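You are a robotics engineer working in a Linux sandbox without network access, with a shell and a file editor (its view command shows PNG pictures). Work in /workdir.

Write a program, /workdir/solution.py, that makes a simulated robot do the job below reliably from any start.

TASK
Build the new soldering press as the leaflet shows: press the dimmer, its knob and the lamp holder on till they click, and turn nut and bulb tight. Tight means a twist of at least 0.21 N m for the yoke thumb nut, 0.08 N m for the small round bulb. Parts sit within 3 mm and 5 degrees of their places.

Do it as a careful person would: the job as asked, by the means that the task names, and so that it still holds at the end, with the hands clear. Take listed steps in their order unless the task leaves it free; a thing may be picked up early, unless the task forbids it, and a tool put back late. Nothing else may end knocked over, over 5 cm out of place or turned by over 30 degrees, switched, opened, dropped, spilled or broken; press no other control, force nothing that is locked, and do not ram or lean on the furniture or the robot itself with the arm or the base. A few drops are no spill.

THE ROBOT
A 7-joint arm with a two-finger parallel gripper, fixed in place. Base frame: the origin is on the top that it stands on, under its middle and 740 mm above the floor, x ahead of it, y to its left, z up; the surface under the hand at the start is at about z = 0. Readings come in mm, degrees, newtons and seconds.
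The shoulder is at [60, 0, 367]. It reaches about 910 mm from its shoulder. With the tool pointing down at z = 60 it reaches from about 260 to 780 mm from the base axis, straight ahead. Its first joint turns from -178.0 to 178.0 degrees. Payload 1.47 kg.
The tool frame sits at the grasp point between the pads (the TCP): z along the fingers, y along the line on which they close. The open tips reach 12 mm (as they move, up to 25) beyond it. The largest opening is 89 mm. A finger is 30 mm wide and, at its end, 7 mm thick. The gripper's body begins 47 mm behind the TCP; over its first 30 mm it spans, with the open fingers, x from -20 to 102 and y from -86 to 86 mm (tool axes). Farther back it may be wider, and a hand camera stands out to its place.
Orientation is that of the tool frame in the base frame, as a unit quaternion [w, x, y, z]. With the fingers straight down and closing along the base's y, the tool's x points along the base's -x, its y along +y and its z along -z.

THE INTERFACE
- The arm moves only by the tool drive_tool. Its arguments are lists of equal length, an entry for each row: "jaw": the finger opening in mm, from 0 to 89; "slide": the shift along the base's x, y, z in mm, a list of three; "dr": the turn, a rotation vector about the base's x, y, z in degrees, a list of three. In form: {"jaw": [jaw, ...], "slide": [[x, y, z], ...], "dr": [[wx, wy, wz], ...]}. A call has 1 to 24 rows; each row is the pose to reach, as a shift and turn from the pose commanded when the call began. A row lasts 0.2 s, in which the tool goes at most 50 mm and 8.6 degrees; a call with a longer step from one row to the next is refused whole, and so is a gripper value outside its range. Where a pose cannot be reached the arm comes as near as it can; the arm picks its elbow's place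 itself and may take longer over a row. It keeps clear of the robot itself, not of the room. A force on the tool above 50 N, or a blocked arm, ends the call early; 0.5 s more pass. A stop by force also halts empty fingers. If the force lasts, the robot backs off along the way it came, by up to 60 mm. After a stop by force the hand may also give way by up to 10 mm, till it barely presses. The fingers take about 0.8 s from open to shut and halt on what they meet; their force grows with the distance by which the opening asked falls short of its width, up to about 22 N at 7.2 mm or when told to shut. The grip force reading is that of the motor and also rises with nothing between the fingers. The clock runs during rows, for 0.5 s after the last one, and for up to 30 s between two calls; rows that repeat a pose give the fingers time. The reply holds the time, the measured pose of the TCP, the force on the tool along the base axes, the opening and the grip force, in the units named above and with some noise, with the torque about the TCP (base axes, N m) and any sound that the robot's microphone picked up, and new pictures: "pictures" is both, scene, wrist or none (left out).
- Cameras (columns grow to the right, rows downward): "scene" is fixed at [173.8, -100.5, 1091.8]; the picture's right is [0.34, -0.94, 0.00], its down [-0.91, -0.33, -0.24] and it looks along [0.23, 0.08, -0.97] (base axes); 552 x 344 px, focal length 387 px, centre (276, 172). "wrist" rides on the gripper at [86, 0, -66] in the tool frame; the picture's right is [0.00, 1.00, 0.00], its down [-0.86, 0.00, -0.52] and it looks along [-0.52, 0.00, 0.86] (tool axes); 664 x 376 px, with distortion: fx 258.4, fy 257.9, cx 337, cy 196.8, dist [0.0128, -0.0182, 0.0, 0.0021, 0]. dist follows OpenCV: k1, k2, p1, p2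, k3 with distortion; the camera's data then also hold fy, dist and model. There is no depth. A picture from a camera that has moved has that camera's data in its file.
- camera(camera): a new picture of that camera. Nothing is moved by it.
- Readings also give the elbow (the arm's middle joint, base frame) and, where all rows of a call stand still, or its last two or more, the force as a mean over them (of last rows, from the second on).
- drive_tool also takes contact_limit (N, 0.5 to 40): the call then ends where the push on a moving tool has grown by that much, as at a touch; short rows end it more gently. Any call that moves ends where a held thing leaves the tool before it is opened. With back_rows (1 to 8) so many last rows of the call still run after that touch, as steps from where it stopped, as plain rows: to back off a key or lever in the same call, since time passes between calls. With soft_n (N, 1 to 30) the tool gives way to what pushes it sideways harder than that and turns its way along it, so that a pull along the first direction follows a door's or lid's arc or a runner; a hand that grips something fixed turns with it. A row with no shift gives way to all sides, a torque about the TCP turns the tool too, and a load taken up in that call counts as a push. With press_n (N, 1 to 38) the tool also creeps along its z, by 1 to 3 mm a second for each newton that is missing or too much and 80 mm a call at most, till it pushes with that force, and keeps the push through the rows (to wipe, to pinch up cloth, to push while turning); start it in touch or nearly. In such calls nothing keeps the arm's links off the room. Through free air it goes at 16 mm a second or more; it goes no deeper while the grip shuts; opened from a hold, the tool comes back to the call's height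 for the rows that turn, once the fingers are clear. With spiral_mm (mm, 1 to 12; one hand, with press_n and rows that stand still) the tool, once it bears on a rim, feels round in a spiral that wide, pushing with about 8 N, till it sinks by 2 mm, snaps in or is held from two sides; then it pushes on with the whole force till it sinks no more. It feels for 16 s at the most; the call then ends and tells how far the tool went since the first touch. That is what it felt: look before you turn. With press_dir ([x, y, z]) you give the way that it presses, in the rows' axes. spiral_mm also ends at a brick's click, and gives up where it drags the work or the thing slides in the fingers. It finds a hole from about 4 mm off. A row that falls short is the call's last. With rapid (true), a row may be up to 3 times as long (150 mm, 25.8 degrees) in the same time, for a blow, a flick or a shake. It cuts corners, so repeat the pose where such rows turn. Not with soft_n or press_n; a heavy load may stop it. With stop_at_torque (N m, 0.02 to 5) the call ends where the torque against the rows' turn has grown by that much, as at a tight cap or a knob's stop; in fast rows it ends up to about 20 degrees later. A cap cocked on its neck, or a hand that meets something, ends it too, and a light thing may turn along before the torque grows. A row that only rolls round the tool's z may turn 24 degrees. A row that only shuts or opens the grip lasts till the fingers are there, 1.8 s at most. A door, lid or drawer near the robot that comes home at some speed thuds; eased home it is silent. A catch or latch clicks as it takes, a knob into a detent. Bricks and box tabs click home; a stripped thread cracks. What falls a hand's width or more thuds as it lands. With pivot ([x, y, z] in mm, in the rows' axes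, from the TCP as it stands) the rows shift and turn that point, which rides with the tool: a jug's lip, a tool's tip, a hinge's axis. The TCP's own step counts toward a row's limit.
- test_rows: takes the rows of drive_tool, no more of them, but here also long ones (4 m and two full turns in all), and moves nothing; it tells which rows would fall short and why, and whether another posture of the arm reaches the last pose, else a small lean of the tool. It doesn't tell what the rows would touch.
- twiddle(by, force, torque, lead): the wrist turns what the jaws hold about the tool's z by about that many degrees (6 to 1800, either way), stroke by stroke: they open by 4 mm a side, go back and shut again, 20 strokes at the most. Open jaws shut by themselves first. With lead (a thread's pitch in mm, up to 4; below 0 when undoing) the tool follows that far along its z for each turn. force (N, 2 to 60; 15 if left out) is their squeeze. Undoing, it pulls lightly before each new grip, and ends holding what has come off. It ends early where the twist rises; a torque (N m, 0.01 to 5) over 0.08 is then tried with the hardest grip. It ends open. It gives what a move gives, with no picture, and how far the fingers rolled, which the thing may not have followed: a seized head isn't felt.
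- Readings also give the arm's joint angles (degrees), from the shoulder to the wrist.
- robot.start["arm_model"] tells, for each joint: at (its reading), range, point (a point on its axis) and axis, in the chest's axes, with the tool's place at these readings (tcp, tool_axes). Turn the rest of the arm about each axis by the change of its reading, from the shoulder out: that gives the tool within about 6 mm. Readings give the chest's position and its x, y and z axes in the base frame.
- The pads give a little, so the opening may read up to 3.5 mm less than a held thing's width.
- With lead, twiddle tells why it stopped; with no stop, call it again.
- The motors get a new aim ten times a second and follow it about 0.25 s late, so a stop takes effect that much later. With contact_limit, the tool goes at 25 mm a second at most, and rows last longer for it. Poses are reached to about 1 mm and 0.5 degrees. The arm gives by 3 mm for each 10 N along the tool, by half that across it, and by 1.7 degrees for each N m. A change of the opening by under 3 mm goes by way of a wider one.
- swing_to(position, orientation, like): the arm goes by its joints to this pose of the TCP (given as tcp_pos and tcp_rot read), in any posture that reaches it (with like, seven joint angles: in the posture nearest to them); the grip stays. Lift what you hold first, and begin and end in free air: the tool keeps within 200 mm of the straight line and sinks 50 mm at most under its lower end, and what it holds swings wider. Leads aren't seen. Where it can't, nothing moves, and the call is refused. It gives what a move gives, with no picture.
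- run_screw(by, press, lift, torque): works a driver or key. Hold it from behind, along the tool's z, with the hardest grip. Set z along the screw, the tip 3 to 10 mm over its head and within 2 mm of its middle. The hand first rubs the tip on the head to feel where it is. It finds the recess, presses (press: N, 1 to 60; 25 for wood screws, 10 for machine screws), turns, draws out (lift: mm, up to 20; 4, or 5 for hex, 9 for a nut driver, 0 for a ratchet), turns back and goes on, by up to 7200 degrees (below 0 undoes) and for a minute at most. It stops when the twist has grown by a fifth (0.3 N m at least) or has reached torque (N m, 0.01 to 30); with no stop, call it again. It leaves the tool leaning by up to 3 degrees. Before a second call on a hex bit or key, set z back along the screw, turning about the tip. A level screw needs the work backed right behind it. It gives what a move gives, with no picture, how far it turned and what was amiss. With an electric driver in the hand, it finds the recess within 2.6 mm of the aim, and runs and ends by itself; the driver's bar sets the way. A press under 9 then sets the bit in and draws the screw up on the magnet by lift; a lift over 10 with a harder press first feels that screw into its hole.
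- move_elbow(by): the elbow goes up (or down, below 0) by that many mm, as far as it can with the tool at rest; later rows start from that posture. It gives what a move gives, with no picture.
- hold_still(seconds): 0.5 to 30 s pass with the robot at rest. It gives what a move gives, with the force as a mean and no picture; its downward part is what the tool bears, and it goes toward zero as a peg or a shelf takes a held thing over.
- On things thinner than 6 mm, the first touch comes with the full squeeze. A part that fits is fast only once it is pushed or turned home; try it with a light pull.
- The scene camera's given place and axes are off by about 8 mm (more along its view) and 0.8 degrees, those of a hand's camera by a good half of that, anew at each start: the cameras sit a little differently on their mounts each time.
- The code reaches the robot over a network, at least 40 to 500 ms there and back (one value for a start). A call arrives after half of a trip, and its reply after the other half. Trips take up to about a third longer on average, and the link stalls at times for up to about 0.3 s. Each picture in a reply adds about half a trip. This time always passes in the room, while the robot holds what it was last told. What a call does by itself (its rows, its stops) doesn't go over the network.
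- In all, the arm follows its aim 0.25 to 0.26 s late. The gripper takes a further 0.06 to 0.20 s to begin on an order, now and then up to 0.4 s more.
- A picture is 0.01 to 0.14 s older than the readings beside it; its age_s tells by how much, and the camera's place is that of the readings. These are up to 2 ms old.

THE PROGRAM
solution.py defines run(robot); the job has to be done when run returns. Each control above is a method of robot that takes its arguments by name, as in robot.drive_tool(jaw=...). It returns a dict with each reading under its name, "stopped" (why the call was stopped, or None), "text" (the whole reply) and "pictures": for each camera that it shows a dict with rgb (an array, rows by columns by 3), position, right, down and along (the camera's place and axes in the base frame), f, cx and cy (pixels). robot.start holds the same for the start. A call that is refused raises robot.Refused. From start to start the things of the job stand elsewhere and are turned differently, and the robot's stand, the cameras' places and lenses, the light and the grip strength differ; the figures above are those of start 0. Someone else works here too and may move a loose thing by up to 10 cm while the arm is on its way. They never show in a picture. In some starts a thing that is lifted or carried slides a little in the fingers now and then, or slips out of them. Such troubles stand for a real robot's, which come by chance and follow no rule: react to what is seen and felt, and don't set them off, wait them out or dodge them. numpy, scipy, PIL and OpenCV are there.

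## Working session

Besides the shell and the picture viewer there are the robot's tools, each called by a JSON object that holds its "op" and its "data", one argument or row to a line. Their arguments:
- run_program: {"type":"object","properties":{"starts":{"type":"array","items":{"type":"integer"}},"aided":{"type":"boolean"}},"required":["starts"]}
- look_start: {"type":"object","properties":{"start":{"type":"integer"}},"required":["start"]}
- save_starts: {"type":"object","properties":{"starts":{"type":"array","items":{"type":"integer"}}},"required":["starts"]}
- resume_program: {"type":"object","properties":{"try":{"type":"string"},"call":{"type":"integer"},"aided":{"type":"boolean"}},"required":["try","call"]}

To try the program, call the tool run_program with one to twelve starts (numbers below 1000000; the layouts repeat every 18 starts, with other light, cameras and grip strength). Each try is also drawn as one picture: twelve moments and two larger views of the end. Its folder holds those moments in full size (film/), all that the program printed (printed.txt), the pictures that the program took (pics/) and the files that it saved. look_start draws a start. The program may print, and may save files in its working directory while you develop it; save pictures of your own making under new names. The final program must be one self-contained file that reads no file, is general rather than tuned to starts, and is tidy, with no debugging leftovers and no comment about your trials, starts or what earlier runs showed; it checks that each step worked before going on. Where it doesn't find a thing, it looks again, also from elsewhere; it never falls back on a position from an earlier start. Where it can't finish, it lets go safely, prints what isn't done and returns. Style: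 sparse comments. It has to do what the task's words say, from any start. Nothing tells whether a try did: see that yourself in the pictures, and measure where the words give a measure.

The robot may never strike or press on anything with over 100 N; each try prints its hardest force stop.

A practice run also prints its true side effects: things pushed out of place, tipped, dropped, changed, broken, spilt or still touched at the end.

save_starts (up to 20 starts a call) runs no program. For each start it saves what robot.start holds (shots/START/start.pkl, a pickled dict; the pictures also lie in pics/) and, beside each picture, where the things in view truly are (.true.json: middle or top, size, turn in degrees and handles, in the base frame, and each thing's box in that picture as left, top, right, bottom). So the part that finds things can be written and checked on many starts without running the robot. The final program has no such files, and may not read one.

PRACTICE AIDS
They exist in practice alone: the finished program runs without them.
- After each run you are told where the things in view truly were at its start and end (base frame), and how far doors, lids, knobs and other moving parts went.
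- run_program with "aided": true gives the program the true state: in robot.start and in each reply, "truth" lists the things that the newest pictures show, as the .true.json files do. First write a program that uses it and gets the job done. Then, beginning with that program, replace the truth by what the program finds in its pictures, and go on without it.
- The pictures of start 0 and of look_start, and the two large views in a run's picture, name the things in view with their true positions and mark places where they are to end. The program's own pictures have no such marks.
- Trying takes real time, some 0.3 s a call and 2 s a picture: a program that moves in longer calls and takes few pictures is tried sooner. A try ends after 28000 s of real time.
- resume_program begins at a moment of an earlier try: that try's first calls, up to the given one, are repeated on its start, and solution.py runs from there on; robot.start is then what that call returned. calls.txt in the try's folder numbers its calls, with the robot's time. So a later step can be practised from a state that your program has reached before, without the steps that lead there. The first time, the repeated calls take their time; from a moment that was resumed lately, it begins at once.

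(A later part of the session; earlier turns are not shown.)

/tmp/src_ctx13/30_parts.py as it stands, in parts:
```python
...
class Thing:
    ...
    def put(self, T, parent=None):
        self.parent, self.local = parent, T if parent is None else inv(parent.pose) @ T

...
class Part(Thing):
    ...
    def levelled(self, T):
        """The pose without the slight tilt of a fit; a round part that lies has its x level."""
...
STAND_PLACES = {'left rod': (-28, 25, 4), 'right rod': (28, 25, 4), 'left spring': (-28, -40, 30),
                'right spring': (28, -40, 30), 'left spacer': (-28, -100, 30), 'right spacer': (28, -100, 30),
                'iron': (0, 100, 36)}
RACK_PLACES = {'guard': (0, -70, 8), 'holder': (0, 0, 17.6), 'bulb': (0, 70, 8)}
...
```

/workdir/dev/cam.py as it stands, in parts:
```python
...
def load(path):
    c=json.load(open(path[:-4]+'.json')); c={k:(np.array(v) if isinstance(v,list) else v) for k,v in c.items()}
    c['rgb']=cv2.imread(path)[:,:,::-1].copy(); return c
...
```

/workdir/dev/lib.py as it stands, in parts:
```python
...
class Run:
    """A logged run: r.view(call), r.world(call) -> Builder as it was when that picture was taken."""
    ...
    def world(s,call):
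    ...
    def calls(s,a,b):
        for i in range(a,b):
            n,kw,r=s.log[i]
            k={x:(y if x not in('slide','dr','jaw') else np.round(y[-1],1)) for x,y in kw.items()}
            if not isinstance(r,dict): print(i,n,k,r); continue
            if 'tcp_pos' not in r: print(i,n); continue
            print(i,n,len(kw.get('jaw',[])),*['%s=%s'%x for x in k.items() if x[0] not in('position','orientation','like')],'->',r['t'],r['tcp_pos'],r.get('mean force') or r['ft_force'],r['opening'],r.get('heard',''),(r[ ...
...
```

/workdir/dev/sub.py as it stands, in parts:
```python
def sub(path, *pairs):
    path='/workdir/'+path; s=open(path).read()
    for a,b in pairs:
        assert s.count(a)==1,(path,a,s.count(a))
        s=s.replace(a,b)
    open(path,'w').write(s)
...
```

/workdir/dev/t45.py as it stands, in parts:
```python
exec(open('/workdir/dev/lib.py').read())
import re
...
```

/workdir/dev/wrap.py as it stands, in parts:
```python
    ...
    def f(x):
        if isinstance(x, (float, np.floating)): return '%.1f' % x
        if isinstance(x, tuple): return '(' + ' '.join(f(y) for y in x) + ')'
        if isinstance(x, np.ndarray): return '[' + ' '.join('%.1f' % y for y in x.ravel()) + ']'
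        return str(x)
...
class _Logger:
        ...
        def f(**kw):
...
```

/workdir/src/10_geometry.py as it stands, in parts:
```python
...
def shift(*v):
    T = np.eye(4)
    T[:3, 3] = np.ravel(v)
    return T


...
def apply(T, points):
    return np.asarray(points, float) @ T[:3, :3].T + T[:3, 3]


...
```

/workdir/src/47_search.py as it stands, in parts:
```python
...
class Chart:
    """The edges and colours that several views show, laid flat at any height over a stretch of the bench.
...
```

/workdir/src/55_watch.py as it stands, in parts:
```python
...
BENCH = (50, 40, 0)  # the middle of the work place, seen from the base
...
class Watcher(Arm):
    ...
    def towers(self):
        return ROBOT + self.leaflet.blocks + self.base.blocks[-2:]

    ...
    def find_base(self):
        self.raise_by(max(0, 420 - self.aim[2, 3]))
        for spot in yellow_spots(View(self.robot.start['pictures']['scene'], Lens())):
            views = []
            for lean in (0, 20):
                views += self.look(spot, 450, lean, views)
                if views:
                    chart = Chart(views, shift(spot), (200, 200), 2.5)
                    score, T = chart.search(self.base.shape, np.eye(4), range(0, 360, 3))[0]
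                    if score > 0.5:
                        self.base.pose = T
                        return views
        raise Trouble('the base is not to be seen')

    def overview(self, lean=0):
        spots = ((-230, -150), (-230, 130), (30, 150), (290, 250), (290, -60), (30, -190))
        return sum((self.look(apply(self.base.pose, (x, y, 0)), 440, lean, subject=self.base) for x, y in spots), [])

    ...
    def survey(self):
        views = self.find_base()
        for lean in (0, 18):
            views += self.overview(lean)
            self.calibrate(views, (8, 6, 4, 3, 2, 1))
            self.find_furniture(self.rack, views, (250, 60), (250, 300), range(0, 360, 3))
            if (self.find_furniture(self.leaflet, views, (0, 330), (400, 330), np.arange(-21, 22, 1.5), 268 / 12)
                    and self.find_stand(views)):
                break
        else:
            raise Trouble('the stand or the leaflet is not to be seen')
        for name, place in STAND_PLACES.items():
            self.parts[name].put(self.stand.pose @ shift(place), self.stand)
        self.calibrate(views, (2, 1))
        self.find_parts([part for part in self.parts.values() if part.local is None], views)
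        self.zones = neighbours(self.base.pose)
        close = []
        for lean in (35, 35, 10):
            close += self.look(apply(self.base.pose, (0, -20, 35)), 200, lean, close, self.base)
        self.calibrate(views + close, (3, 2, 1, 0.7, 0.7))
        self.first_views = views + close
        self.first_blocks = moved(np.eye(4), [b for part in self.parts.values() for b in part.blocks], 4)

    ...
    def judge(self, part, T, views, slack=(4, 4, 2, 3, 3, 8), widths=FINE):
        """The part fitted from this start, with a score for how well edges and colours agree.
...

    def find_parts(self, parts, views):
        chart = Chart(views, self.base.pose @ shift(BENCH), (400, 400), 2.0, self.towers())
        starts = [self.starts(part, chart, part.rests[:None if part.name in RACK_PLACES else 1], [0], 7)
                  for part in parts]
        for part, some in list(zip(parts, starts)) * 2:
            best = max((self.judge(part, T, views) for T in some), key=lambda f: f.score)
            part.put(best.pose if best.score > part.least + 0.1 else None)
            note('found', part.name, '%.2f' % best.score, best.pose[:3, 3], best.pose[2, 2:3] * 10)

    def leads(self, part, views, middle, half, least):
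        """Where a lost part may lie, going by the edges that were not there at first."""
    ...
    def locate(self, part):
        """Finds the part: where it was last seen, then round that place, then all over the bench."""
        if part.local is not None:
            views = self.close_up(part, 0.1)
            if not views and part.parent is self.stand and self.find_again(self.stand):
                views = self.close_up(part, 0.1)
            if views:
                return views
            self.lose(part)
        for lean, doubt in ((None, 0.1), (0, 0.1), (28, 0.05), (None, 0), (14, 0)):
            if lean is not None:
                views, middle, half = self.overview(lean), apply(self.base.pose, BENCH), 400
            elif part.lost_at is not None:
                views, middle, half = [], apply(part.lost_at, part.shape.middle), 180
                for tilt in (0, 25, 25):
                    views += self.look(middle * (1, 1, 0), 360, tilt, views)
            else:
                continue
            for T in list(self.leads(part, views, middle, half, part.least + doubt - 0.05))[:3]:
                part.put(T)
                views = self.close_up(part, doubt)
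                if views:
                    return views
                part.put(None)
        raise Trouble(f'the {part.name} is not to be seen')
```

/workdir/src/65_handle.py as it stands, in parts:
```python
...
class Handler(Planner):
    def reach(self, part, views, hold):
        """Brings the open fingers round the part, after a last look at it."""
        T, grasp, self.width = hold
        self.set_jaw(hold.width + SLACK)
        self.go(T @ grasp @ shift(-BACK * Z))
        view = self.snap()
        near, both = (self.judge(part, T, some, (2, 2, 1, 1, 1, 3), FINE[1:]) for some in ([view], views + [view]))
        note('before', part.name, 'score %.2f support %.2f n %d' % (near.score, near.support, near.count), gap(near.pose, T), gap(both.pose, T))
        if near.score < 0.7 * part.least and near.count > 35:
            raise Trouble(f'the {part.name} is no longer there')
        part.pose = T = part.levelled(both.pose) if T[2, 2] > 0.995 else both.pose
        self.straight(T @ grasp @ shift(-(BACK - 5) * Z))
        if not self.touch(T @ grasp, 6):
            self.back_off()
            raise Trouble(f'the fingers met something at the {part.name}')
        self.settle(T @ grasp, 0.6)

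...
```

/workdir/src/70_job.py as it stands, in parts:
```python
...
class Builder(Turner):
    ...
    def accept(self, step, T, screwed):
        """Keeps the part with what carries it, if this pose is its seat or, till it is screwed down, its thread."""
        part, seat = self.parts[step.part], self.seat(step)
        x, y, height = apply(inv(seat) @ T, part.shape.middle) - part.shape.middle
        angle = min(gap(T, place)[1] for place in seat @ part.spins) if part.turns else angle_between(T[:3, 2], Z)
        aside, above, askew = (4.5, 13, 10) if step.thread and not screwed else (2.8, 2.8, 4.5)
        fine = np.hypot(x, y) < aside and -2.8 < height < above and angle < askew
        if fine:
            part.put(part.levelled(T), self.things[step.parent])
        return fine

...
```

```bash
cd /workdir; cp -r src /tmp/src_ctx14; cat > /tmp/t1.py <<'E'
exec(open('/workdir/dev/lib.py').read())
import multiprocessing as mp
LEVEL=(4,4,0.3,1,1,8)
def one(k):
    r=Run(*k); c0=[m['call'] for m in r.marks if m['kind']=='state'][0]
    w=r.world(c0); views=[v for c,v in r.views.items() if 0<c<=c0][:-3]
    parts=[p for p in w.parts.values() if p.parent is None]
    was={p.name:p.local for p in parts}
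    out=[]
    for p in parts: p.put(None)
    chart = Chart(views, w.base.pose @ shift(BENCH), (400, 400), 2.0, w.towers())
    starts = [w.starts(part, chart, part.rests[:None if part.name in RACK_PLACES else 1], [0], 7) for part in parts]
    for rnd in range(2):
      for part, some in zip(parts, starts):
        a=sorted((w.judge(part,T,views) for T in some),key=lambda f:-f.score)
        b=sorted((w.judge(part,T,views,LEVEL) for T in some),key=lambda f:-f.score)
        best=max(a[0],b[0],key=lambda f:f.score)
        part.put(best.pose if best.score>part.least+0.1 else None)
        if rnd:
            mid=lambda f: apply(f.pose,part.shape.middle)
            rival=max([f.score for f in a+b if np.linalg.norm(mid(f)-mid(best))>15]+[0])
            d=-1 if was[part.name] is None else np.linalg.norm(mid(best)-apply(was[part.name],part.shape.middle))
            out.append('%s %.2f/%.2f r%.2f%s'%(part.name[:4],a[0].score,b[0].score,rival,' D%.0f'%d if abs(d)>3 or d<0 else ''))
    return str(k)+' '+' | '.join(out)
ks=[(40,116),(40,120),(40,123)]+[(38,s) for s in [101]+list(range(105,116))]+[(34,s) for s in (47,48,50,51,52,53)]
with mp.Pool(2) as P:
    for s in P.imap(one,ks): print(s,flush=True)
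E
time OMP_NUM_THREADS=1 python /tmp/t1.py
```

```text
(40, 116) anvi 0.96/0.96 r0.43 | nest 0.86/0.85 r0.00 | dimm 0.97/0.96 r0.00 | knob 1.02/1.00 r0.33 | hold 0.50/0.82 r0.18 D-1 | bulb 1.01/1.01 r0.45 | carr 1.10/1.10 r0.08 | yoke 1.10/1.09 r0.57 | nut 0.95/0.95 r0.00 | guar 0.92/0.91 r0.52
(40, 120) anvi 0.98/0.98 r0.25 | nest 0.94/0.94 r0.00 | dimm 1.00/1.00 r0.00 | knob 0.97/0.97 r0.28 | hold 0.82/0.82 r0.44 | bulb 1.15/1.15 r0.26 | carr 1.13/1.13 r0.53 | yoke 1.09/1.09 r0.48 | nut 0.90/0.90 r0.00 | guar 1.01/1.01 r0.35
(40, 123) anvi 1.01/1.01 r0.32 | nest 0.96/0.95 r0.00 | dimm 1.00/1.00 r0.00 | knob 1.09/1.10 r0.30 | hold 0.83/0.83 r0.40 | bulb 0.95/0.95 r0.20 | carr 1.21/1.21 r0.72 | yoke 1.21/1.21 r0.77 | nut 1.01/1.01 r0.00 | guar 0.95/0.95 r0.39
(38, 101) anvi 0.71/0.70 r0.33 | nest 0.73/0.73 r0.39 | dimm 0.95/0.95 r0.00 | knob 0.76/0.76 r0.42 | hold 0.86/0.86 r0.39 | bulb 1.05/1.03 r0.19 | carr 1.03/1.03 r0.58 | yoke 1.05/1.05 r0.72 | nut 0.83/0.83 r0.00 | guar 0.93/0.93 r0.41
(38, 105) anvi 0.99/0.99 r0.46 | nest 0.83/0.83 r0.00 | dimm 0.93/0.93 r0.00 | knob 1.04/1.03 r0.36 | hold 0.67/0.68 r0.31 | bulb 0.92/0.92 r0.20 | carr 1.08/1.08 r0.66 | yoke 1.11/1.11 r0.72 | nut 0.85/0.85 r0.00 | guar 0.87/0.87 r0.39
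(38, 106) anvi 0.98/0.98 r0.23 | nest 0.98/0.98 r0.00 | dimm 0.93/0.93 r0.00 | knob 1.07/1.07 r0.26 | hold 0.84/0.84 r0.41 | bulb 1.08/1.07 r0.45 | carr 1.18/1.18 r0.68 | yoke 1.14/1.14 r0.76 | nut 1.01/1.01 r0.00 | guar 0.88/0.88 r0.40
(38, 107) anvi 1.01/1.01 r0.43 | nest 0.99/0.99 r0.00 | dimm 0.99/0.99 r0.00 | knob 1.03/1.02 r0.34 | hold 0.81/0.81 r0.50 | bulb 0.99/0.99 r0.20 | carr 1.12/1.12 r0.54 | yoke 1.15/1.15 r0.73 | nut 0.97/0.97 r0.00 | guar 0.75/0.75 r0.35
(38, 108) anvi 0.88/0.88 r0.26 | nest 0.92/0.93 r0.48 | dimm 0.91/0.91 r0.00 | knob 0.95/0.97 r0.26 | hold 0.82/0.82 r0.46 | bulb 0.88/0.85 r0.22 | carr 1.06/1.06 r0.64 | yoke 1.08/1.08 r0.70 | nut 0.97/0.96 r0.00 | guar 1.01/1.01 r0.24
(38, 109) anvi 0.85/0.84 r0.38 | nest 0.90/0.90 r0.38 | dimm 1.01/1.00 r0.03 | knob 0.98/0.97 r0.44 | hold 0.72/0.72 r0.41 | bulb 1.19/1.18 r0.18 | carr 1.05/1.05 r0.64 | yoke 1.09/1.09 r0.69 | nut 0.88/0.88 r0.00 | guar 0.94/0.95 r0.44
(38, 110) anvi 1.03/1.03 r0.33 | nest 1.01/1.01 r0.00 | dimm 1.04/1.04 r0.10 | knob 1.06/1.06 r0.27 | hold 0.97/0.97 r0.35 | bulb 1.17/1.17 r0.18 | carr 1.19/1.19 r0.62 | yoke 1.19/1.19 r0.75 | nut 1.02/1.02 r0.00 | guar 1.04/1.04 r0.50
(38, 111) anvi 1.00/1.01 r0.32 | nest 0.95/0.95 r0.00 | dimm 1.03/1.03 r0.00 | knob 1.09/1.09 r0.40 | hold 0.93/0.94 r0.23 | bulb 0.99/0.98 r0.67 | carr 1.16/1.16 r0.63 | yoke 1.15/1.15 r0.74 | nut 1.05/1.05 r0.00 | guar 0.88/0.88 r0.29
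(38, 112) anvi 0.90/0.90 r0.36 | nest 0.95/0.95 r0.00 | dimm 0.92/0.92 r0.00 | knob 1.05/1.04 r0.29 | hold 0.83/0.83 r0.42 | bulb 0.93/0.93 r0.24 | carr 1.11/1.11 r0.60 | yoke 1.07/1.07 r0.77 | nut 1.03/1.03 r0.00 | guar 0.93/0.93 r0.37
(38, 113) anvi 0.93/0.94 r0.28 | nest 0.90/0.90 r0.00 | dimm 0.95/0.95 r0.00 | knob 1.00/1.00 r0.42 | hold 0.76/0.76 r0.46 | bulb 0.95/0.95 r0.22 | carr 1.11/1.11 r0.55 | yoke 1.09/1.09 r0.47 | nut 0.76/0.75 r0.00 | guar 0.90/0.90 r0.37
(38, 114) anvi 0.89/0.89 r0.35 | nest 0.89/0.89 r0.00 | dimm 0.90/0.91 r0.00 | knob 0.94/0.94 r0.31 | hold 0.63/0.62 r0.44 | bulb 1.08/1.09 r0.51 | carr 1.08/1.08 r0.49 | yoke 1.10/1.10 r0.73 | nut 0.94/0.93 r0.00 | guar 0.94/0.94 r0.29
(38, 115) anvi 0.95/0.96 r0.61 | nest 0.99/0.99 r0.00 | dimm 0.95/0.95 r0.00 | knob 1.15/1.15 r0.44 | hold 0.91/0.91 r0.55 | bulb 1.02/1.01 r0.19 | carr 1.19/1.19 r0.72 | yoke 1.10/1.10 r0.73 | nut 0.99/0.99 r0.00 | guar 0.84/0.83 r0.52
(34, 47) anvi 0.70/0.71 r0.54 | nest 0.75/0.74 r0.39 | dimm 0.98/0.98 r0.01 | knob 0.72/0.72 r0.45 | hold 0.90/0.90 r0.40 | bulb 0.98/0.98 r0.53 | carr 1.03/1.03 r0.58 | yoke 1.10/1.10 r0.76 | nut 0.87/0.87 r0.00 | guar 0.92/0.92 r0.41
(34, 48) anvi 1.01/1.01 r0.31 | nest 0.94/0.94 r0.00 | dimm 0.99/0.99 r0.00 | knob 0.98/0.98 r0.37 | hold 0.80/0.80 r0.48 | bulb 1.16/1.15 r0.25 | carr 1.10/1.10 r0.50 | yoke 1.08/1.08 r0.39 | nut 0.86/0.85 r0.00 | guar 1.01/1.01 r0.48
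(34, 50) anvi 0.98/0.98 r0.38 | nest 0.96/0.96 r0.00 | dimm 1.01/1.01 r0.00 | knob 1.15/1.15 r0.33 | hold 0.91/0.91 r0.18 | bulb 1.13/1.13 r0.17 | carr 1.13/1.13 r0.35 | yoke 1.17/1.17 r0.58 | nut 1.02/1.02 r0.00 | guar 1.01/1.01 r0.37
(34, 51) anvi 0.85/0.86 r0.19 | nest 0.85/0.84 r0.00 | dimm 0.91/0.91 r0.00 | knob 1.01/1.01 r0.23 | hold 0.67/0.67 r0.30 | bulb 0.88/0.88 r0.14 | carr 1.09/1.09 r0.66 | yoke 1.10/1.10 r0.70 | nut 0.96/0.96 r0.00 | guar 0.87/0.86 r0.45
(34, 52) anvi 1.04/1.04 r0.26 | nest 1.00/1.00 r0.00 | dimm 0.95/0.94 r0.00 | knob 1.10/1.09 r0.29 | hold 0.86/0.86 r0.46 | bulb 1.12/1.12 r0.54 | carr 1.21/1.21 r0.70 | yoke 1.19/1.19 r0.79 | nut 1.01/1.01 r0.00 | guar 0.91/0.91 r0.36
(34, 53) anvi 1.09/1.09 r0.21 | nest 1.01/1.01 r0.00 | dimm 1.04/1.04 r0.00 | knob 1.05/1.05 r0.33 | hold 0.84/0.85 r0.52 | bulb 0.99/0.99 r0.27 | carr 1.19/1.19 r0.54 | yoke 1.19/1.19 r0.76 | nut 1.02/1.02 r0.00 | guar 0.77/0.76 r0.46
real	4m52.386s
user	8m47.805s
sys	0m11.861s
```

```bash
cd /workdir; grep -n -i -B12 -A4 "force" runs/039_start120/calls.txt | head -60; cat runs/039_start120/printed.txt | head
```

```text
nest: stopped on the way: the force on the tool passed its limit at 50 N (the readings are from after the stop); the commanded pose is now the measured one
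The press is built.
```

```bash
cd /workdir; python - <<'E'
exec(open('/workdir/dev/sub.py').read())
sub('src/55_watch.py',
('''        self.find_parts([part for part in self.parts.values() if part.local is None], views)
        self.zones''','''        self.find_parts(views)
        if any(part.local is None for part in self.parts.values()):
            self.find_parts(self.overview(24))
        self.zones'''),
('''    def find_parts(self, parts, views):
        chart = Chart(views, self.base.pose @ shift(BENCH), (400, 400), 2.0, self.towers())
        starts = [self.starts(part, chart, part.rests[:None if part.name in RACK_PLACES else 1], [0], 7)
                  for part in parts]
        for part, some in list(zip(parts, starts)) * 2:
            best = max((self.judge(part, T, views) for T in some), key=lambda f: f.score)
            part.put(best.pose if best.score > part.least + 0.1 else None)
''','''    def find_parts(self, views):
        """Looks for the missing loose parts, as they are laid out. Those found first keep the others from mix-ups."""
        parts = [part for part in self.parts.values() if part.local is None and part.name not in STAND_PLACES]
        chart = Chart(views, self.base.pose @ shift(BENCH), (400, 400), 2.0, self.towers())
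        starts = [self.starts(part, chart, part.rests[:None if part.name in RACK_PLACES else 1], [0], 7)
                  for part in parts]
        for part, some in list(zip(parts, starts)) * 2:
            best = max((self.judge(part, T, views, (4, 4, 0.3, 1, 1, 8)) for T in some), key=lambda f: f.score)
            part.put(best.pose if best.score > part.least + 0.1 else None)
'''),
('''            for T in list(self.leads(part, views, middle, half, part.least + doubt - 0.05))[:3]:
                part.put(T)
''','''            leads = list(self.leads(part, views, middle, half, part.least + doubt - 0.05))[:3]
            if lean is not None and (part.lost_at is None or not doubt):
                self.find_parts(views)
                leads += [part.local] * (part.local is not None)
            for T in leads:
                part.put(T)
'''))
sub('src/65_handle.py',
('''        """Brings the open fingers round the part, after a last look at it."""''',
 '''        """Brings the open fingers round the part, after a last look, which alone does not tell how far off it is."""'''),
('''        part.pose = T = part.levelled(both.pose) if T[2, 2] > 0.995 else both.pose
''','''        if views:
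            part.pose = T = part.levelled(both.pose) if T[2, 2] > 0.995 else both.pose
'''))
sub('src/70_job.py',
('''            part.put(part.levelled(T), self.things[step.parent])''','''            part.put(part.levelled(shift(-height * Z) @ T if step.click else T), self.things[step.parent])'''))
E
cat runs/039_start120/calls.txt | head -90 | cut -c1-200; ls runs/039_start120 runs/039_start120/pics | head -40
```

```text
1 1.7 s drive_tool
2 3.7 s swing_to
3 4.5 s drive_tool
4 4.7 s camera
5 7.1 s swing_to
6 7.9 s drive_tool
7 8.1 s camera
8 10.1 s swing_to
9 11.0 s drive_tool
10 11.2 s camera
11 13.8 s swing_to
12 14.6 s drive_tool
13 14.8 s camera
14 17.2 s swing_to
15 18.1 s drive_tool
16 18.3 s camera
17 21.0 s swing_to
18 22.6 s drive_tool
19 22.8 s camera
20 24.8 s swing_to
21 25.6 s drive_tool
22 25.8 s camera
23 51.6 s swing_to
24 52.5 s drive_tool
25 52.6 s camera
26 56.0 s drive_tool
27 58.0 s swing_to
28 59.9 s swing_to
29 61.7 s drive_tool
30 61.9 s camera
31 64.5 s swing_to
32 65.4 s drive_tool
33 65.6 s camera
34 68.9 s swing_to
35 69.8 s drive_tool
36 69.9 s camera
37 71.3 s drive_tool
38 73.1 s swing_to
39 75.1 s swing_to
40 76.3 s drive_tool
41 76.5 s camera
42 78.6 s drive_tool
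43 79.9 s drive_tool
44 81.9 s swing_to
45 82.8 s drive_tool
46 83.0 s camera
47 84.0 s drive_tool
48 86.5 s drive_tool
49 88.3 s drive_tool
50 88.5 s camera
51 90.0 s drive_tool
52 91.3 s drive_tool
53 94.9 s swing_to
54 95.7 s drive_tool
55 95.9 s camera
56 97.7 s drive_tool
57 100.5 s drive_tool
58 101.4 s drive_tool
59 103.3 s drive_tool
60 104.7 s drive_tool
61 106.3 s drive_tool
62 106.5 s camera
63 108.0 s drive_tool
64 109.8 s swing_to
65 110.7 s drive_tool
66 110.8 s camera
67 114.4 s drive_tool
68 116.8 s swing_to
69 119.3 s drive_tool
70 119.5 s camera
71 121.6 s swing_to
72 123.3 s drive_tool
73 125.1 s swing_to
74 127.0 s swing_to
75 127.9 s drive_tool
76 128.0 s camera
77 130.4 s swing_to
78 131.3 s drive_tool
79 131.6 s camera
80 133.8 s swing_to
81 134.7 s drive_tool
82 134.9 s camera
83 137.4 s swing_to
84 138.3 s drive_tool
85 138.4 s camera
86 141.4 s swing_to
87 143.0 s swing_to
88 144.5 s drive_tool
89 144.7 s camera
90 147.0 s drive_tool
runs/039_start120:
calls.txt
film
film.png
pics
printed.txt
solution.py

runs/039_start120/pics:
000_scene.json
000_scene.png
000_wrist.json
000_wrist.png
004_wrist.json
004_wrist.png
008_wrist.json
008_wrist.png
011_wrist.json
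011_wrist.png
015_wrist.json
015_wrist.png
018_wrist.json
018_wrist.png
022_wrist.json
022_wrist.png
025_wrist.json
025_wrist.png
029_wrist.json
029_wrist.png
035_wrist.json
035_wrist.png
039_wrist.json
039_wrist.png
043_wrist.json
043_wrist.png
049_wrist.json
049_wrist.png
055_wrist.json
055_wrist.png
060_wrist.json
```

```bash
cd /workdir; sed -n 90,150p runs/039_start120/calls.txt | tr '\n' ';'; echo; ls runs/039_start120/pics | grep wrist.png | head -45 | tr '\n' ' '; echo; ls runs/039_start120/film; head -40 runs/040_start120/notes.txt | cut -c1-160 | tail -28; cat > /tmp/t2.py <<'E'
exec(open('/workdir/dev/lib.py').read())
r=Run(40,120)
r.calls(62,105)
E
python /tmp/t2.py | cut -c1-200
```

```text
90 147.0 s drive_tool;91 149.2 s swing_to;92 150.1 s drive_tool;93 150.2 s camera;94 157.3 s swing_to;95 158.2 s drive_tool;96 158.3 s camera;97 161.3 s drive_tool;98 163.2 s swing_to;99 164.9 s drive_tool;100 165.1 s camera;101 166.8 s drive_tool;102 168.9 s swing_to;103 169.8 s drive_tool;104 170.0 s camera;105 171.0 s drive_tool;106 173.5 s drive_tool;107 174.4 s drive_tool;108 175.8 s drive_tool;109 176.0 s camera;110 177.6 s drive_tool;111 181.8 s drive_tool;112 183.4 s swing_to;113 185.3 s drive_tool;114 185.5 s camera;115 187.4 s drive_tool;116 189.8 s drive_tool;117 191.2 s drive_tool;118 193.7 s drive_tool;119 195.2 s drive_tool;120 196.8 s drive_tool;121 197.1 s camera;122 200.8 s drive_tool;123 202.9 s swing_to;124 204.9 s swing_to;125 207.4 s drive_tool;126 207.6 s camera;127 210.6 s drive_tool;128 212.3 s swing_to;129 214.0 s swing_to;130 215.7 s drive_tool;131 215.9 s camera;132 217.5 s drive_tool;133 219.0 s swing_to;134 220.5 s swing_to;135 221.6 s drive_tool;136 221.7 s camera;137 224.4 s drive_tool;138 227.6 s swing_to;139 228.4 s drive_tool;140 228.6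 s camera;141 229.6 s drive_tool;142 232.1 s drive_tool;143 233.8 s drive_tool;144 234.0 s camera;145 235.6 s drive_tool;146 238.0 s drive_tool;147 239.9 s swing_to;148 241.2 s drive_tool;149 241.4 s camera;150 243.4 s drive_tool;
000_wrist.png 004_wrist.png 008_wrist.png 011_wrist.png 015_wrist.png 018_wrist.png 022_wrist.png 025_wrist.png 029_wrist.png 035_wrist.png 039_wrist.png 043_wrist.png 049_wrist.png 055_wrist.png 060_wrist.png 066_wrist.png 075_wrist.png 079_wrist.png 084_wrist.png 091_wrist.png 095_wrist.png 098_wrist.png 1005_wrist.png 1010_wrist.png 1027_wrist.png 102_wrist.png 1032_wrist.png 1035_wrist.png 1039_wrist.png 1042_wrist.png 1047_wrist.png 107_wrist.png 111_wrist.png 115_wrist.png 119_wrist.png 124_wrist.png 130_wrist.png 136_wrist.png 144_wrist.png 150_wrist.png 155_wrist.png 161_wrist.png 165_wrist.png 170_wrist.png 175_wrist.png 
00_0s.png
01_64s.png
02_114s.png
03_167s.png
04_259s.png
05_360s.png
06_551s.png
07_753s.png
08_929s.png
09_1094s.png
10_1406s.png
11_1589s.png
22/26s found dimmer 1.00 [495.5 -377.9 -0.4] [10.0]
22/26s found knob 0.96 [583.0 -245.2 1.0] [10.0]
22/26s found holder 0.82 [634.1 -146.0 -0.9] [10.0]
22/26s found bulb 1.15 [756.9 -125.2 10.4] [2.3]
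22/26s found carriage 1.13 [599.2 -20.1 -0.4] [10.0]
22/26s found yoke 1.11 [458.7 -245.7 -1.0] [10.0]
22/26s found nut 0.90 [376.8 -176.3 -0.5] [10.0]
22/26s found guard 1.01 [676.9 -68.8 -0.7] [10.0]
33/64s ===== anvil
41/74s close anvil 2 score 0.95 support 0.63 n 317 (2.0 3.0) [1.0 -0.9]
41/74s plan anvil slant 0 hold 0.7 take 0.6 ahead 0.3  [0.0 0.0 41.1]
46/80s before anvil score 1.08 support 0.75 n 165 (0.9 0.8) (0.7 0.6)
49/86s closed 40.2 40 27.8 [0.3 0.2 0.1]
50/86s held anvil 0.50 [0.0 0.0 0.1]
55/94s refit base 0.72 n 543 [0.7 -0.1 0.1] [-0.0 0.1 -0.1]
55/94s in hand anvil n 144 0.39 [0.3 0.2 0.6] -0.1 0.41 [-0.1 0.2 1.1] -0.1 0.41 [-0.1 0.2 1.1] -0.3 
55/94s held anvil 0.41 [-0.1 0.2 1.1]
66/107s   at [0.1 0.1 -1.0] F [0.2 0.4 -3.4] touch
73/114s seated? anvil score 0.60 support 0.53 n 285 [0.4 -0.6 -1.1] tilt 0.1
73/114s ===== nest
81/128s close nest 2 score 0.99 support 0.65 n 307 (0.7 2.0) [1.0 0.2]
81/128s plan nest slant 0 hold 2.3 take 0.8 ahead 0.8  [0.0 0.0 30.1]
85/133s before nest score 0.89 support 0.76 n 156 (0.8 0.5) (0.2 0.3)
89/138s closed 25.9 26 27.7 [-0.1 -0.0 0.5]
90/138s held nest 0.64 [-0.1 -0.0 0.0]
95/148s refit base 0.65 n 552 [-0.4 0.2 -0.2] [-0.1 0.0 0.2]
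95/148s in hand nest n 118 0.60 [-0.2 0.0 -0.0] -0.1 0.60 [-0.3 0.0 0.0] -0.1 0.61 [-0.5 0.0 0.1] 0.3 
95/148s held nest 0.60 [-0.3 0.0 0.0]
62 drive_tool 1 jaw=0.0 slide=[-0.1 -0.2  0.3] dr=[0. 0. 0.] contact_limit=5 -> 100.8 [445.2, -113.6, 77.6] [-0.1, -0.2, -2.1] 40.2  
63 drive_tool 1 jaw=0.0 slide=[-0.1 -0.2 -1.3] dr=[0. 0. 0.] contact_limit=5 -> 101.6 [444.4, -115.0, 75.7] [-0.7, 0.3, -2.5] 40.2  
64 drive_tool 1 jaw=0.0 slide=[0.3 0.4 1.6] dr=[0. 0. 0.] contact_limit=5 -> 102.5 [445.2, -113.0, 77.3] [0.9, 0.2, -2.2] 40.2  
65 drive_tool 1 jaw=0.0 slide=[-0.1 -0.5 -1.5] dr=[0. 0. 0.] contact_limit=5 -> 103.3 [445.3, -114.0, 76.3] [0.2, 0.2, -2.7] 40.2  
66 drive_tool 14 jaw=0.0 slide=[ -0.    0.  -17.7] dr=[0. 0. 0.] contact_limit=3.5 -> 106.7 [445.1, -114.2, 62.6] [0.2, 0.4, -3.4] 40.2  stopped in row 13: the force on the tool
67 drive_tool 1 jaw=51.0 slide=[0. 0. 0.] dr=[0. 0. 0.] -> 107.8 [444.8, -114.9, 62.9] [0.24, 0.12, -0.92] 49.9  
68 drive_tool 5 jaw=51.0 slide=[ 0.2  0.2 45. ] dr=[0. 0. 0.] -> 109.5 [445.5, -114.1, 107.1] [-0.4, -0.1, -0.1] 49.9  
69 camera
70 drive_tool 2 jaw=51.0 slide=[ 0.  0. 40.] dr=[0. 0. 0.] -> 111.2 [445.4, -114.3, 146.1] [-0.7, 0.5, -0.1] 49.9  
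71 swing_to 0 -> 113.0 [483.2, -132.0, 147.6] [0.9, 0.7, 0.0] 49.9  
72 drive_tool 1 jaw=51.0 slide=[  0.   -0.6 -33.5] dr=[ 0.2 -0.  -0. ] -> 113.9 [484.5, -134.0, 115.2] [-0.2, -0.3, 0.1] 49.9  
73 camera
74 drive_tool 5 jaw=51.0 slide=[  0.    0.  174.4] dr=[0. 0. 0.] -> 117.4 [484.1, -133.1, 289.9] [-0.5, -0.1, -0.6] 49.9  
75 swing_to 0 -> 119.7 [486.5, 95.4, 289.0] [-0.5, 0.6, 0.8] 49.9  
76 drive_tool 9 jaw=51.0 slide=[   0.2   -0.8 -199.9] dr=[ 0.1 -0.1 -0. ] -> 122.2 [486.9, 92.4, 88.9] [0.7, -0.4, 0.6] 49.9  
77 camera
78 drive_tool 5 jaw=51.0 slide=[  0.    0.  117.4] dr=[0. 0. 0.] -> 124.9 [486.2, 93.6, 204.5] [0.4, -0.8, 0.5] 49.9  
79 swing_to 0 -> 126.4 [502.0, 134.7, 207.0] [-0.2, -0.7, 0.5] 49.9  
80 drive_tool 5 jaw=51.0 slide=[  -0.6   -0.1 -120.6] dr=[ 0.1  0.2 -0.1] -> 128.1 [501.8, 136.4, 86.3] [0.4, -0.2, -0.2] 49.9  
81 camera
82 drive_tool 1 jaw=37.0 slide=[0. 0. 0.] dr=[0. 0. 0.] -> 130.0 [501.1, 136.4, 86.5] [-0.14, 0.07, -0.03] 36.6  
83 swing_to 0 -> 132.0 [508.9, 103.1, 75.8] [-1.0, 0.4, 0.0] 36.6  
84 drive_tool 1 jaw=37.0 slide=[-0.1  0.1 -0.6] dr=[-0.  -0.2  0.2] -> 132.9 [508.3, 103.0, 74.4] [0.9, -0.2, 0.1] 36.6  
85 camera
86 drive_tool 1 jaw=37.0 slide=[ 0.2  0.2 -4.4] dr=[-0.   0.1 -0.2] -> 134.1 [508.4, 103.2, 70.2] [0.2, 0.1, 0.3] 36.6  
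87 drive_tool 8 jaw=37.0 slide=[  0.1   0.  -39.9] dr=[-0.   0.1 -0.1] contact_limit=6 -> 136.3 [508.6, 104.4, 29.4] [-0.7, 0.2, -0.9] 36.6  
88 drive_tool 1 jaw=37.0 slide=[ 0.  -0.5  1. ] dr=[0. 0. 0.] contact_limit=5 -> 137.2 [508.5, 103.4, 30.5] [-0.4, 0.0, -0.6] 36.6  
89 drive_tool 1 jaw=0.0 slide=[0. 0. 0.] dr=[0. 0. 0.] -> 138.5 [508.9, 103.6, 31.7] [-0.13, -0.02, 0.46] 25.9  
90 camera
91 drive_tool 5 jaw=0.0 slide=[ 0.  0. 20.] dr=[0. 0. 0.] contact_limit=12 -> 140.4 [508.6, 103.2, 51.8] [0.0, 0.1, -0.2] 25.9  
92 drive_tool 11 jaw=0.0 slide=[  0.   0. 250.] dr=[0. 0. 0.] -> 144.1 [506.2, 101.4, 302.3] [-0.6, 0.0, -0.4] 25.9  
93 swing_to 0 -> 145.7 [444.8, -115.6, 301.4] [0.8, 1.0, -0.8] 25.9  
94 drive_tool 9 jaw=0.0 slide=[   0.2    0.8 -198.6] dr=[ 0.   0.2 -0.2] -> 148.2 [445.6, -114.8, 101.3] [0.3, 0.9, -0.2] 25.9  
95 camera
96 drive_tool 3 jaw=0.0 slide=[-0.5  0.3 -7.3] dr=[-0.1 -0.3  0.5] contact_limit=8 -> 150.1 [444.9, -113.5, 95.1] [0.5, 0.5, 0.0] 25.9  
97 drive_tool 1 jaw=0.0 slide=[-0.1 -0.6 -0.3] dr=[0. 0. 0.] contact_limit=5 -> 151.0 [444.2, -113.9, 95.2] [1.0, -0.2, -0.1] 25.9  
98 drive_tool 1 jaw=0.0 slide=[ 0.3 -0.4  0.1] dr=[0. 0. 0.] contact_limit=5 -> 151.8 [444.3, -113.9, 95.2] [0.2, 0.5, -1.0] 25.9  
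99 drive_tool 1 jaw=0.0 slide=[ 0.2 -0.4 -0.9] dr=[0. 0. 0.] contact_limit=5 -> 152.7 [445.3, -114.8, 94.1] [-1.2, -0.4, 0.2] 25.9  
100 drive_tool 1 jaw=0.0 slide=[-0.3  0.1  1.7] dr=[0. 0. 0.] contact_limit=5 -> 153.6 [445.1, -114.8, 96.6] [0.5, -0.4, 0.2] 25.9  
101 drive_tool 1 jaw=0.0 slide=[-0.2  0.1 -1.6] dr=[0. 0. 0.] contact_limit=5 -> 154.4 [443.8, -114.8, 95.3] [0.8, -1.1, -0.2] 25.9  
102 drive_tool 1 jaw=0.0 slide=[0.5 0.1 0.9] dr=[0. 0. 0.] contact_limit=5 -> 155.3 [445.2, -114.9, 95.2] [-0.1, -0.5, -0.5] 25.9  
103 drive_tool 1 jaw=0.0 slide=[-0.2  0.1 -0.7] dr=[0. 0. 0.] contact_limit=5 -> 156.2 [443.8, -114.7, 95.2] [0.2, -0.6, -0.5] 25.9  
104 drive_tool 1 jaw=0.0 slide=[0.5 0.  0.3] dr=[0. 0. 0.] contact_limit=5 -> 157.1 [444.8, -114.9, 95.3] [0.1, -0.5, -0.8] 25.9  
```

```bash
cd /workdir; cat > solution.py <<'E'
def run(robot):
    s = robot.start
    print({k: s.get(k) for k in ('t', 'tcp_pos', 'tcp_rot', 'joint angles', 'elbow', 'ft_force', 'ft_torque', 'stopped')})
E
```

```text
(no output)
```

{"op": "resume_program", "data": {
  "try": "039_start120",
  "call": 72
}}

```text
start 120: the program ran to its end; ended at 123 s after 0 calls; force stops 1, the hardest at 50 N; side effects: none; picture: runs/041_start120/film.png
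truly, at the start (base frame, mm): pegged anvil middle [277.0, -183.0, 19.0], turned 61.0 degrees; plug nest middle [509.0, 103.0, 6.0], turned -14.0 degrees; guide rod middle [338.0, 152.0, 103.0], turned -36.0 degrees; nylon spacer middle [265.0, 50.0, 43.0], turned -36.0 degrees; return spring middle [300.0, 99.0, 50.0], turned -36.0 degrees; guide rod middle [384.0, 119.0, 103.0], turned -36.0 degrees; nylon spacer middle [311.0, 17.0, 43.0], turned -36.0 degrees; return spring middle [346.0, 66.0, 50.0], turned -36.0 degrees; pine carriage middle [609.0, 6.0, 17.0], turned 160.0 degrees; top yoke middle [440.0, -260.0, 6.0], turned 127.0 degrees; heat guard middle [677.0, -70.0, 16.0], turned 131.0 degrees; press iron middle [405.0, 196.0, 138.0], turned -36.0 degrees; yoke thumb nut middle [377.0, -177.0, 8.0], turned 147.0 degrees; dimmer unit middle [495.0, -377.0, 16.0], turned -116.0 degrees; heat knob middle [583.0, -245.0, 9.0], turned 30.0 degrees; plug-in lamp holder middle [634.0, -146.0, 21.0], turned -28.0 degrees
truly, at the end (base frame, mm): pegged anvil middle [446.0, -116.0, 39.0], turned -46.0 degrees; plug nest middle [509.0, 103.0, 6.0], turned -14.0 degrees; guide rod middle [338.0, 152.0, 103.0], turned -36.0 degrees; nylon spacer middle [265.0, 50.0, 43.0], turned -36.0 degrees; return spring middle [300.0, 99.0, 50.0], turned -36.0 degrees; guide rod middle [384.0, 119.0, 103.0], turned -36.0 degrees; nylon spacer middle [311.0, 17.0, 43.0], turned -36.0 degrees; return spring middle [346.0, 66.0, 50.0], turned -36.0 degrees; pine carriage middle [609.0, 6.0, 17.0], turned 160.0 degrees; top yoke middle [440.0, -260.0, 6.0], turned 127.0 degrees; heat guard middle [677.0, -70.0, 16.0], turned 131.0 degrees; press iron middle [405.0, 196.0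, 138.0], turned -36.0 degrees; yoke thumb nut middle [377.0, -177.0, 8.0], turned 147.0 degrees; dimmer unit middle [495.0, -377.0, 16.0], turned -116.0 degrees; heat knob middle [583.0, -245.0, 9.0], turned 30.0 degrees; plug-in lamp holder middle [634.0, -146.0, 21.0], turned -28.0 degrees
{'t': 123.3, 'tcp_pos': [445.1, 31.3, 139.0], 'tcp_rot': [-0.015, 0.95, 0.091, 0.298], 'joint angles': [-10.1, 12.4, 11.9, 169.0, -2.9, -35.8, -7.2], 'elbow': [173.9, -10.4, 642.9], 'ft_force': [0.5, 0.6, -0.3], 'ft_torque': [-0.04, 0.03, 0.0], 'stopped': None}
```

{"op": "resume_program", "data": {
  "try": "039_start120",
  "call": 71
}}

```text
start 120: the program ran to its end; ended at 122 s after 0 calls; force stops 1, the hardest at 50 N; side effects: none; picture: runs/042_start120/film.png
truly, at the start (base frame, mm): pegged anvil middle [277.0, -183.0, 19.0], turned 61.0 degrees; plug nest middle [509.0, 103.0, 6.0], turned -14.0 degrees; guide rod middle [338.0, 152.0, 103.0], turned -36.0 degrees; nylon spacer middle [265.0, 50.0, 43.0], turned -36.0 degrees; return spring middle [300.0, 99.0, 50.0], turned -36.0 degrees; guide rod middle [384.0, 119.0, 103.0], turned -36.0 degrees; nylon spacer middle [311.0, 17.0, 43.0], turned -36.0 degrees; return spring middle [346.0, 66.0, 50.0], turned -36.0 degrees; pine carriage middle [609.0, 6.0, 17.0], turned 160.0 degrees; top yoke middle [440.0, -260.0, 6.0], turned 127.0 degrees; heat guard middle [677.0, -70.0, 16.0], turned 131.0 degrees; press iron middle [405.0, 196.0, 138.0], turned -36.0 degrees; yoke thumb nut middle [377.0, -177.0, 8.0], turned 147.0 degrees; dimmer unit middle [495.0, -377.0, 16.0], turned -116.0 degrees; heat knob middle [583.0, -245.0, 9.0], turned 30.0 degrees; plug-in lamp holder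 middle [634.0, -146.0, 21.0], turned -28.0 degrees
truly, at the end (base frame, mm): pegged anvil middle [446.0, -116.0, 39.0], turned -46.0 degrees; plug nest middle [509.0, 103.0, 6.0], turned -14.0 degrees; guide rod middle [338.0, 152.0, 103.0], turned -36.0 degrees; nylon spacer middle [265.0, 50.0, 43.0], turned -36.0 degrees; return spring middle [300.0, 99.0, 50.0], turned -36.0 degrees; guide rod middle [384.0, 119.0, 103.0], turned -36.0 degrees; nylon spacer middle [311.0, 17.0, 43.0], turned -36.0 degrees; return spring middle [346.0, 66.0, 50.0], turned -36.0 degrees; pine carriage middle [609.0, 6.0, 17.0], turned 160.0 degrees; top yoke middle [440.0, -260.0, 6.0], turned 127.0 degrees; heat guard middle [677.0, -70.0, 16.0], turned 131.0 degrees; press iron middle [405.0, 196.0, 138.0], turned -36.0 degrees; yoke thumb nut middle [377.0, -177.0, 8.0], turned 147.0 degrees; dimmer unit middle [495.0, -377.0, 16.0], turned -116.0 degrees; heat knob middle [583.0, -245.0, 9.0], turned 30.0 degrees; plug-in lamp holder middle [634.0, -146.0, 21.0], turned -28.0 degrees
{'t': 121.6, 'tcp_pos': [501.0, 38.4, 59.1], 'tcp_rot': [-0.013, 0.95, 0.091, 0.298], 'joint angles': [-5.3, 37.5, 9.1, 152.2, 1.6, -44.0, -12.3], 'elbow': [279.9, -13.4, 568.9], 'ft_force': [0.4, 1.1, -0.5], 'ft_torque': [-0.08, 0.02, -0.02], 'stopped': 'the force on the tool passed its limit at 50 N (the readings are from after the stop); the commanded pose is now the measured one'}
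```

{"op": "resume_program", "data": {
  "try": "039_start120",
  "call": 69
}}

```text
start 120: the program ran to its end; ended at 119 s after 0 calls; force stops 0; side effects: none; picture: runs/043_start120/film.png
truly, at the start (base frame, mm): pegged anvil middle [277.0, -183.0, 19.0], turned 61.0 degrees; plug nest middle [509.0, 103.0, 6.0], turned -14.0 degrees; guide rod middle [338.0, 152.0, 103.0], turned -36.0 degrees; nylon spacer middle [265.0, 50.0, 43.0], turned -36.0 degrees; return spring middle [300.0, 99.0, 50.0], turned -36.0 degrees; guide rod middle [384.0, 119.0, 103.0], turned -36.0 degrees; nylon spacer middle [311.0, 17.0, 43.0], turned -36.0 degrees; return spring middle [346.0, 66.0, 50.0], turned -36.0 degrees; pine carriage middle [609.0, 6.0, 17.0], turned 160.0 degrees; top yoke middle [440.0, -260.0, 6.0], turned 127.0 degrees; heat guard middle [677.0, -70.0, 16.0], turned 131.0 degrees; press iron middle [405.0, 196.0, 138.0], turned -36.0 degrees; yoke thumb nut middle [377.0, -177.0, 8.0], turned 147.0 degrees; dimmer unit middle [495.0, -377.0, 16.0], turned -116.0 degrees; heat knob middle [583.0, -245.0, 9.0], turned 30.0 degrees; plug-in lamp holder middle [634.0, -146.0, 21.0], turned -28.0 degrees
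truly, at the end (base frame, mm): pegged anvil middle [445.0, -114.0, 39.0], turned -45.0 degrees; plug nest middle [509.0, 103.0, 6.0], turned -14.0 degrees; guide rod middle [338.0, 152.0, 103.0], turned -36.0 degrees; nylon spacer middle [265.0, 50.0, 43.0], turned -36.0 degrees; return spring middle [300.0, 99.0, 50.0], turned -36.0 degrees; guide rod middle [384.0, 119.0, 103.0], turned -36.0 degrees; nylon spacer middle [311.0, 17.0, 43.0], turned -36.0 degrees; return spring middle [346.0, 66.0, 50.0], turned -36.0 degrees; pine carriage middle [609.0, 6.0, 17.0], turned 160.0 degrees; top yoke middle [440.0, -260.0, 6.0], turned 127.0 degrees; heat guard middle [677.0, -70.0, 16.0], turned 131.0 degrees; press iron middle [405.0, 196.0, 138.0], turned -36.0 degrees; yoke thumb nut middle [377.0, -177.0, 8.0], turned 147.0 degrees; dimmer unit middle [495.0, -377.0, 16.0], turned -116.0 degrees; heat knob middle [583.0, -245.0, 9.0], turned 30.0 degrees; plug-in lamp holder middle [634.0, -146.0, 21.0], turned -28.0 degrees
{'t': 119.3, 'tcp_pos': [486.7, 97.5, 88.2], 'tcp_rot': [-0.041, 0.98, 0.108, 0.164], 'joint angles': [-0.4, 21.9, 17.5, 148.5, 27.6, -10.1, -25.8], 'elbow': [216.9, 13.6, 620.9], 'ft_force': [0.5, 0.4, -0.5], 'ft_torque': [-0.03, 0.02, 0.01], 'stopped': None}
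```

```bash
cd /workdir; cat src/40_kinematics.py; for f in 066 075 079; do python -c "
import json;p=json.load(open('runs/039_start120/pics/${f}_wrist.json'));print(p['position'],p['along'],p['right'])"; done
```

```text
# ---------------------------------------------------------------- the arm's shape

SHOULDER = np.array([60.0, 0, 367])
LINKS = {2: (52.5, 0, 293), 3: (-77.5, 0, 342.5), 5: (-76, 0, 246.8)}
JOINT_LOW = np.array([-170, -110, -170, 32, -170, -88, -168.0])
JOINT_HIGH = np.array([170, 112, 170, 176, 170, 170, 168.0])
ROBOT = [block((-140, 140), (-132, 220), (66, 102)), post(115, (0, 70)), post(70, (100, 430), 60, 0),
         post(45, (100, 1400), -102, 170)]
CAMERA = frame(Y, unit([-0.856, 0, -0.517]), unit([-0.517, 0, 0.856]), (86.4, 0, -66.2))


def chain(q):
    """Joint frames, joint places and tool poses for rows of joint angles."""
    q = np.radians(np.atleast_2d(q))
    n = len(q)
    R, p = np.tile(np.eye(3), (n, 1, 1)), np.tile(SHOULDER, (n, 1))
    frames, places = [], []
    for i in range(7):
        a, b = (2, 0) if i % 2 else (0, 1)
        c, s = np.cos(q[:, i, None]), np.sin(q[:, i, None])
        R, old = R.copy(), R
        R[:, :, a] = c * old[:, :, a] + s * old[:, :, b]
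        R[:, :, b] = c * old[:, :, b] - s * old[:, :, a]
        frames.append(R)
        places.append(p)
        if i in LINKS:
            p = p + R @ np.array(LINKS[i], float)
    tool = np.tile(np.eye(4), (n, 1, 1))
    tool[:, :3, :3], tool[:, :3, 3] = R * [-1, -1, 1], p
    return frames, places, tool


def first_guess(T):
    z = T[:, :3, 2]
    w = T[:, :3, 3] - 246.8 * z - SHOULDER
    out = unit(w * [1, 1, 0])
    side = np.cross(Z, out)
    x6 = unit(np.cross(side, z))
    w = w + 76 * x6
    a, b = 297.7, 351.2
    d = np.clip(np.linalg.norm(w, axis=1), 100, 640)
    bend = np.arccos((d * d - a * a - b * b) / (2 * a * b))
    lean = np.arctan2((w * out).sum(1), w[:, 2]) - np.arctan2(b * np.sin(bend), a + b * np.cos(bend))
    q = np.zeros((len(T), 7))
    q[:, 0] = np.degrees(np.arctan2(out[:, 1], out[:, 0]))
    q[:, 1] = np.degrees(lean) - 10.2
    q[:, 3] = np.degrees(bend) + 22.9
    q[:, 5] = np.degrees(np.arctan2((z * out).sum(1), z[:, 2])) % 360 - q[:, 1] - q[:, 3]
    x7 = -T[:, :3, 0]
    q[:, 6] = np.degrees(np.arctan2((x7 * np.cross(z, x6)).sum(1), (x7 * x6).sum(1)))
    return q


def solve(T, seed=None, rounds=16):
    """Joint angles with the elbow up for each pose, and how much room is left to the joints' limits."""
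    T = np.asarray(T).reshape(-1, 4, 4)
    q = first_guess(T) if seed is None else np.broadcast_to(seed, (len(T), 7)).copy()
    for k in range(rounds + 1):
        frames, places, tool = chain(q)
        e = np.hstack([(T[:, :3, 3] - tool[:, :3, 3]) / 300,
                       0.5 * np.cross(tool[:, :3, :3], T[:, :3, :3], axis=1).sum(2)])
        if k == rounds:
            break
        axes = np.stack([R[:, :, 1 if i % 2 else 2] for i, R in enumerate(frames)], 1)
        arms = tool[:, None, :3, 3] - np.stack(places, 1)
        J = np.concatenate([np.cross(axes, arms) / 300, axes], 2)
        pull = -np.radians(q) * [0, 0, 0.4, 0, 0.12, 0, 0] * (k < rounds - 4)
        rest = e - np.einsum('nij,ni->nj', J, pull)
        step = pull + (J @ np.linalg.solve(J.transpose(0, 2, 1) @ J + 4e-4 * np.eye(6), rest[..., None]))[..., 0]
        q = q + np.degrees(step) / np.maximum(1, np.abs(step).max(1, keepdims=True) / 0.4)
    room = np.minimum(q - JOINT_LOW, JOINT_HIGH - q).min(1)
    facing = (tool[:, :3, :3] * T[:, :3, :3]).sum((1, 2)) > 2.9
    return q, np.where((np.abs(e).max(1) < 0.004) & facing, room, -99.0)


def tip_reach(opening):
    return np.interp(opening, [0, 10, 20, 35, 50, 70, 89], [24.8, 25.3, 25.3, 24.7, 22.9, 18.8, 12.4])


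def balls(xs, ys, zs, r):
    return [(x, y, z, r) for x in xs for y in ys for z in zs]


def hand_balls(opening):
    """Spheres that fill the fingers and the hand, in tool axes."""
    y, z = opening / 2, tip_reach(opening)
    finger = (balls((-12, -6, 0, 6, 12), [y + 3.5], (z - 3.2, z - 9, z - 15), 3.7)
              + balls((-15, 15), (y + 1, y + 6), [z - 0.5], 0.5)
              + balls((-10, 0, 10), [y + 6.5], (z - 22, z - 30, z - 38), 7)
              + balls((-7, 7), [y + 13], [z - 50], 11)
              + balls((-4, 4), [y + 21], [z - 67], 13)
              + balls([0], [np.interp(opening, [0, 89], [43, 74])], [np.interp(opening, [0, 89], [-58, -80])], 14))
    finger = np.array(finger)
    body = (balls((-10, 10), (-36, -18, 0, 18, 36), [-61], 15)
            + balls([0], (-24, 0, 24), [-84], 28) + balls([0], (-18, 18), [-115], 34)
            + balls([0], [0], (-150, -180), 46) + balls([0], (-42, 42), [-172], 14)
            + balls([-44], (-8, 8), (-95, -112, -130), 15)
            + [(90, 0, -78, 23), (66, 0, -104, 11), (48, 0, -118, 12)])
    return np.vstack([finger, finger * [1, -1, 1, 1], body])


def arm_balls(q):
    """Spheres along the forearm and the wrist, for rows of joint angles."""
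    frames, places, _ = chain(q)
    spots = [(3, (0, 0, 0), 62), (3, (-60, 0, 50), 56), (3, (-77, 0, 110), 52), (3, (-77, 0, 160), 52),
             (4, (0, 0, -130), 58), (4, (0, 0, -70), 66), (4, (0, 45, 0), 46), (4, (0, -45, 0), 46),
             (5, (0, 0, 0), 50), (5, (-76, 0, 0), 50), (5, (-76, 0, 45), 46), (5, (-38, 0, 20), 48)]
    return np.stack([np.column_stack([places[j] + frames[j] @ np.array(p, float), np.full(len(places[j]), r)])
                     for j, p, r in spots], 1)


def placed(T, spheres):
    """The spheres as seen from outside, for each of the poses."""
    T = np.asarray(T).reshape(-1, 4, 4)
    centres = spheres[:, :3] @ T[:, :3, :3].transpose(0, 2, 1) + T[:, None, :3, 3]
    return np.concatenate([centres, np.broadcast_to(spheres[:, 3:], centres.shape[:2] + (1,))], 2)


def clearance(spheres, blocks):
    """Least distance of each set of spheres from the blocks: (pose, half sizes, round or not)."""
    best = np.full(len(spheres), 60.0)
    if not len(spheres):
        return best
    flat = spheres.reshape(-1, 4).astype(np.float32)
    owner = np.repeat(np.arange(len(spheres)), spheres.shape[1])
    low, high = (flat[:, :3] - flat[:, 3:] - 25).T.copy(), (flat[:, :3] + flat[:, 3:] + 25).T.copy()
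    for T, half, is_round in blocks:
        span = np.abs(T[:3, :3]) @ half
        a, b = T[:3, 3] - span, T[:3, 3] + span
        near = np.flatnonzero((low[2] < b[2]) & (low[0] < b[0]) & (high[0] > a[0])
                              & (low[1] < b[1]) & (high[1] > a[1]))
        if not len(near):
            continue
        d = np.abs((flat[near, :3] - T[:3, 3]) @ T[:3, :3])
        d = np.column_stack([np.hypot(d[:, 0], d[:, 1]), d[:, 2]]) - half[1:] if is_round else d - half
        dist = np.linalg.norm(np.maximum(d, 0), axis=1) + np.minimum(d.max(1), 0) - flat[near, 3]
        np.minimum.at(best, owner[near], dist)
    return best


def camera_pose(target, direction, distance, roll=0.0):
    """Tool pose whose camera sees the target in the middle; at roll 0 the picture's top is away from the robot."""
    along = unit(direction)
    out = unit((np.asarray(target) - SHOULDER) * [1, 1, 0])
    right = unit(np.cross(along, apply(turn(Z, roll), out)))
    return frame(right, np.cross(along, right), along, target - distance * along) @ inv(CAMERA)


[384.9, -174.4, 150.6] [0.3565, 0.3595, -0.8623] [-0.7029, 0.7112, 0.0058]
[384.6, -175.9, 175.1] [0.3601, 0.3654, -0.8584] [-0.7034, 0.7107, 0.0075]
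[511.3, -229.7, 156.3] [-0.3745, 0.6453, -0.6659] [-0.8931, -0.0578, 0.4461]
```

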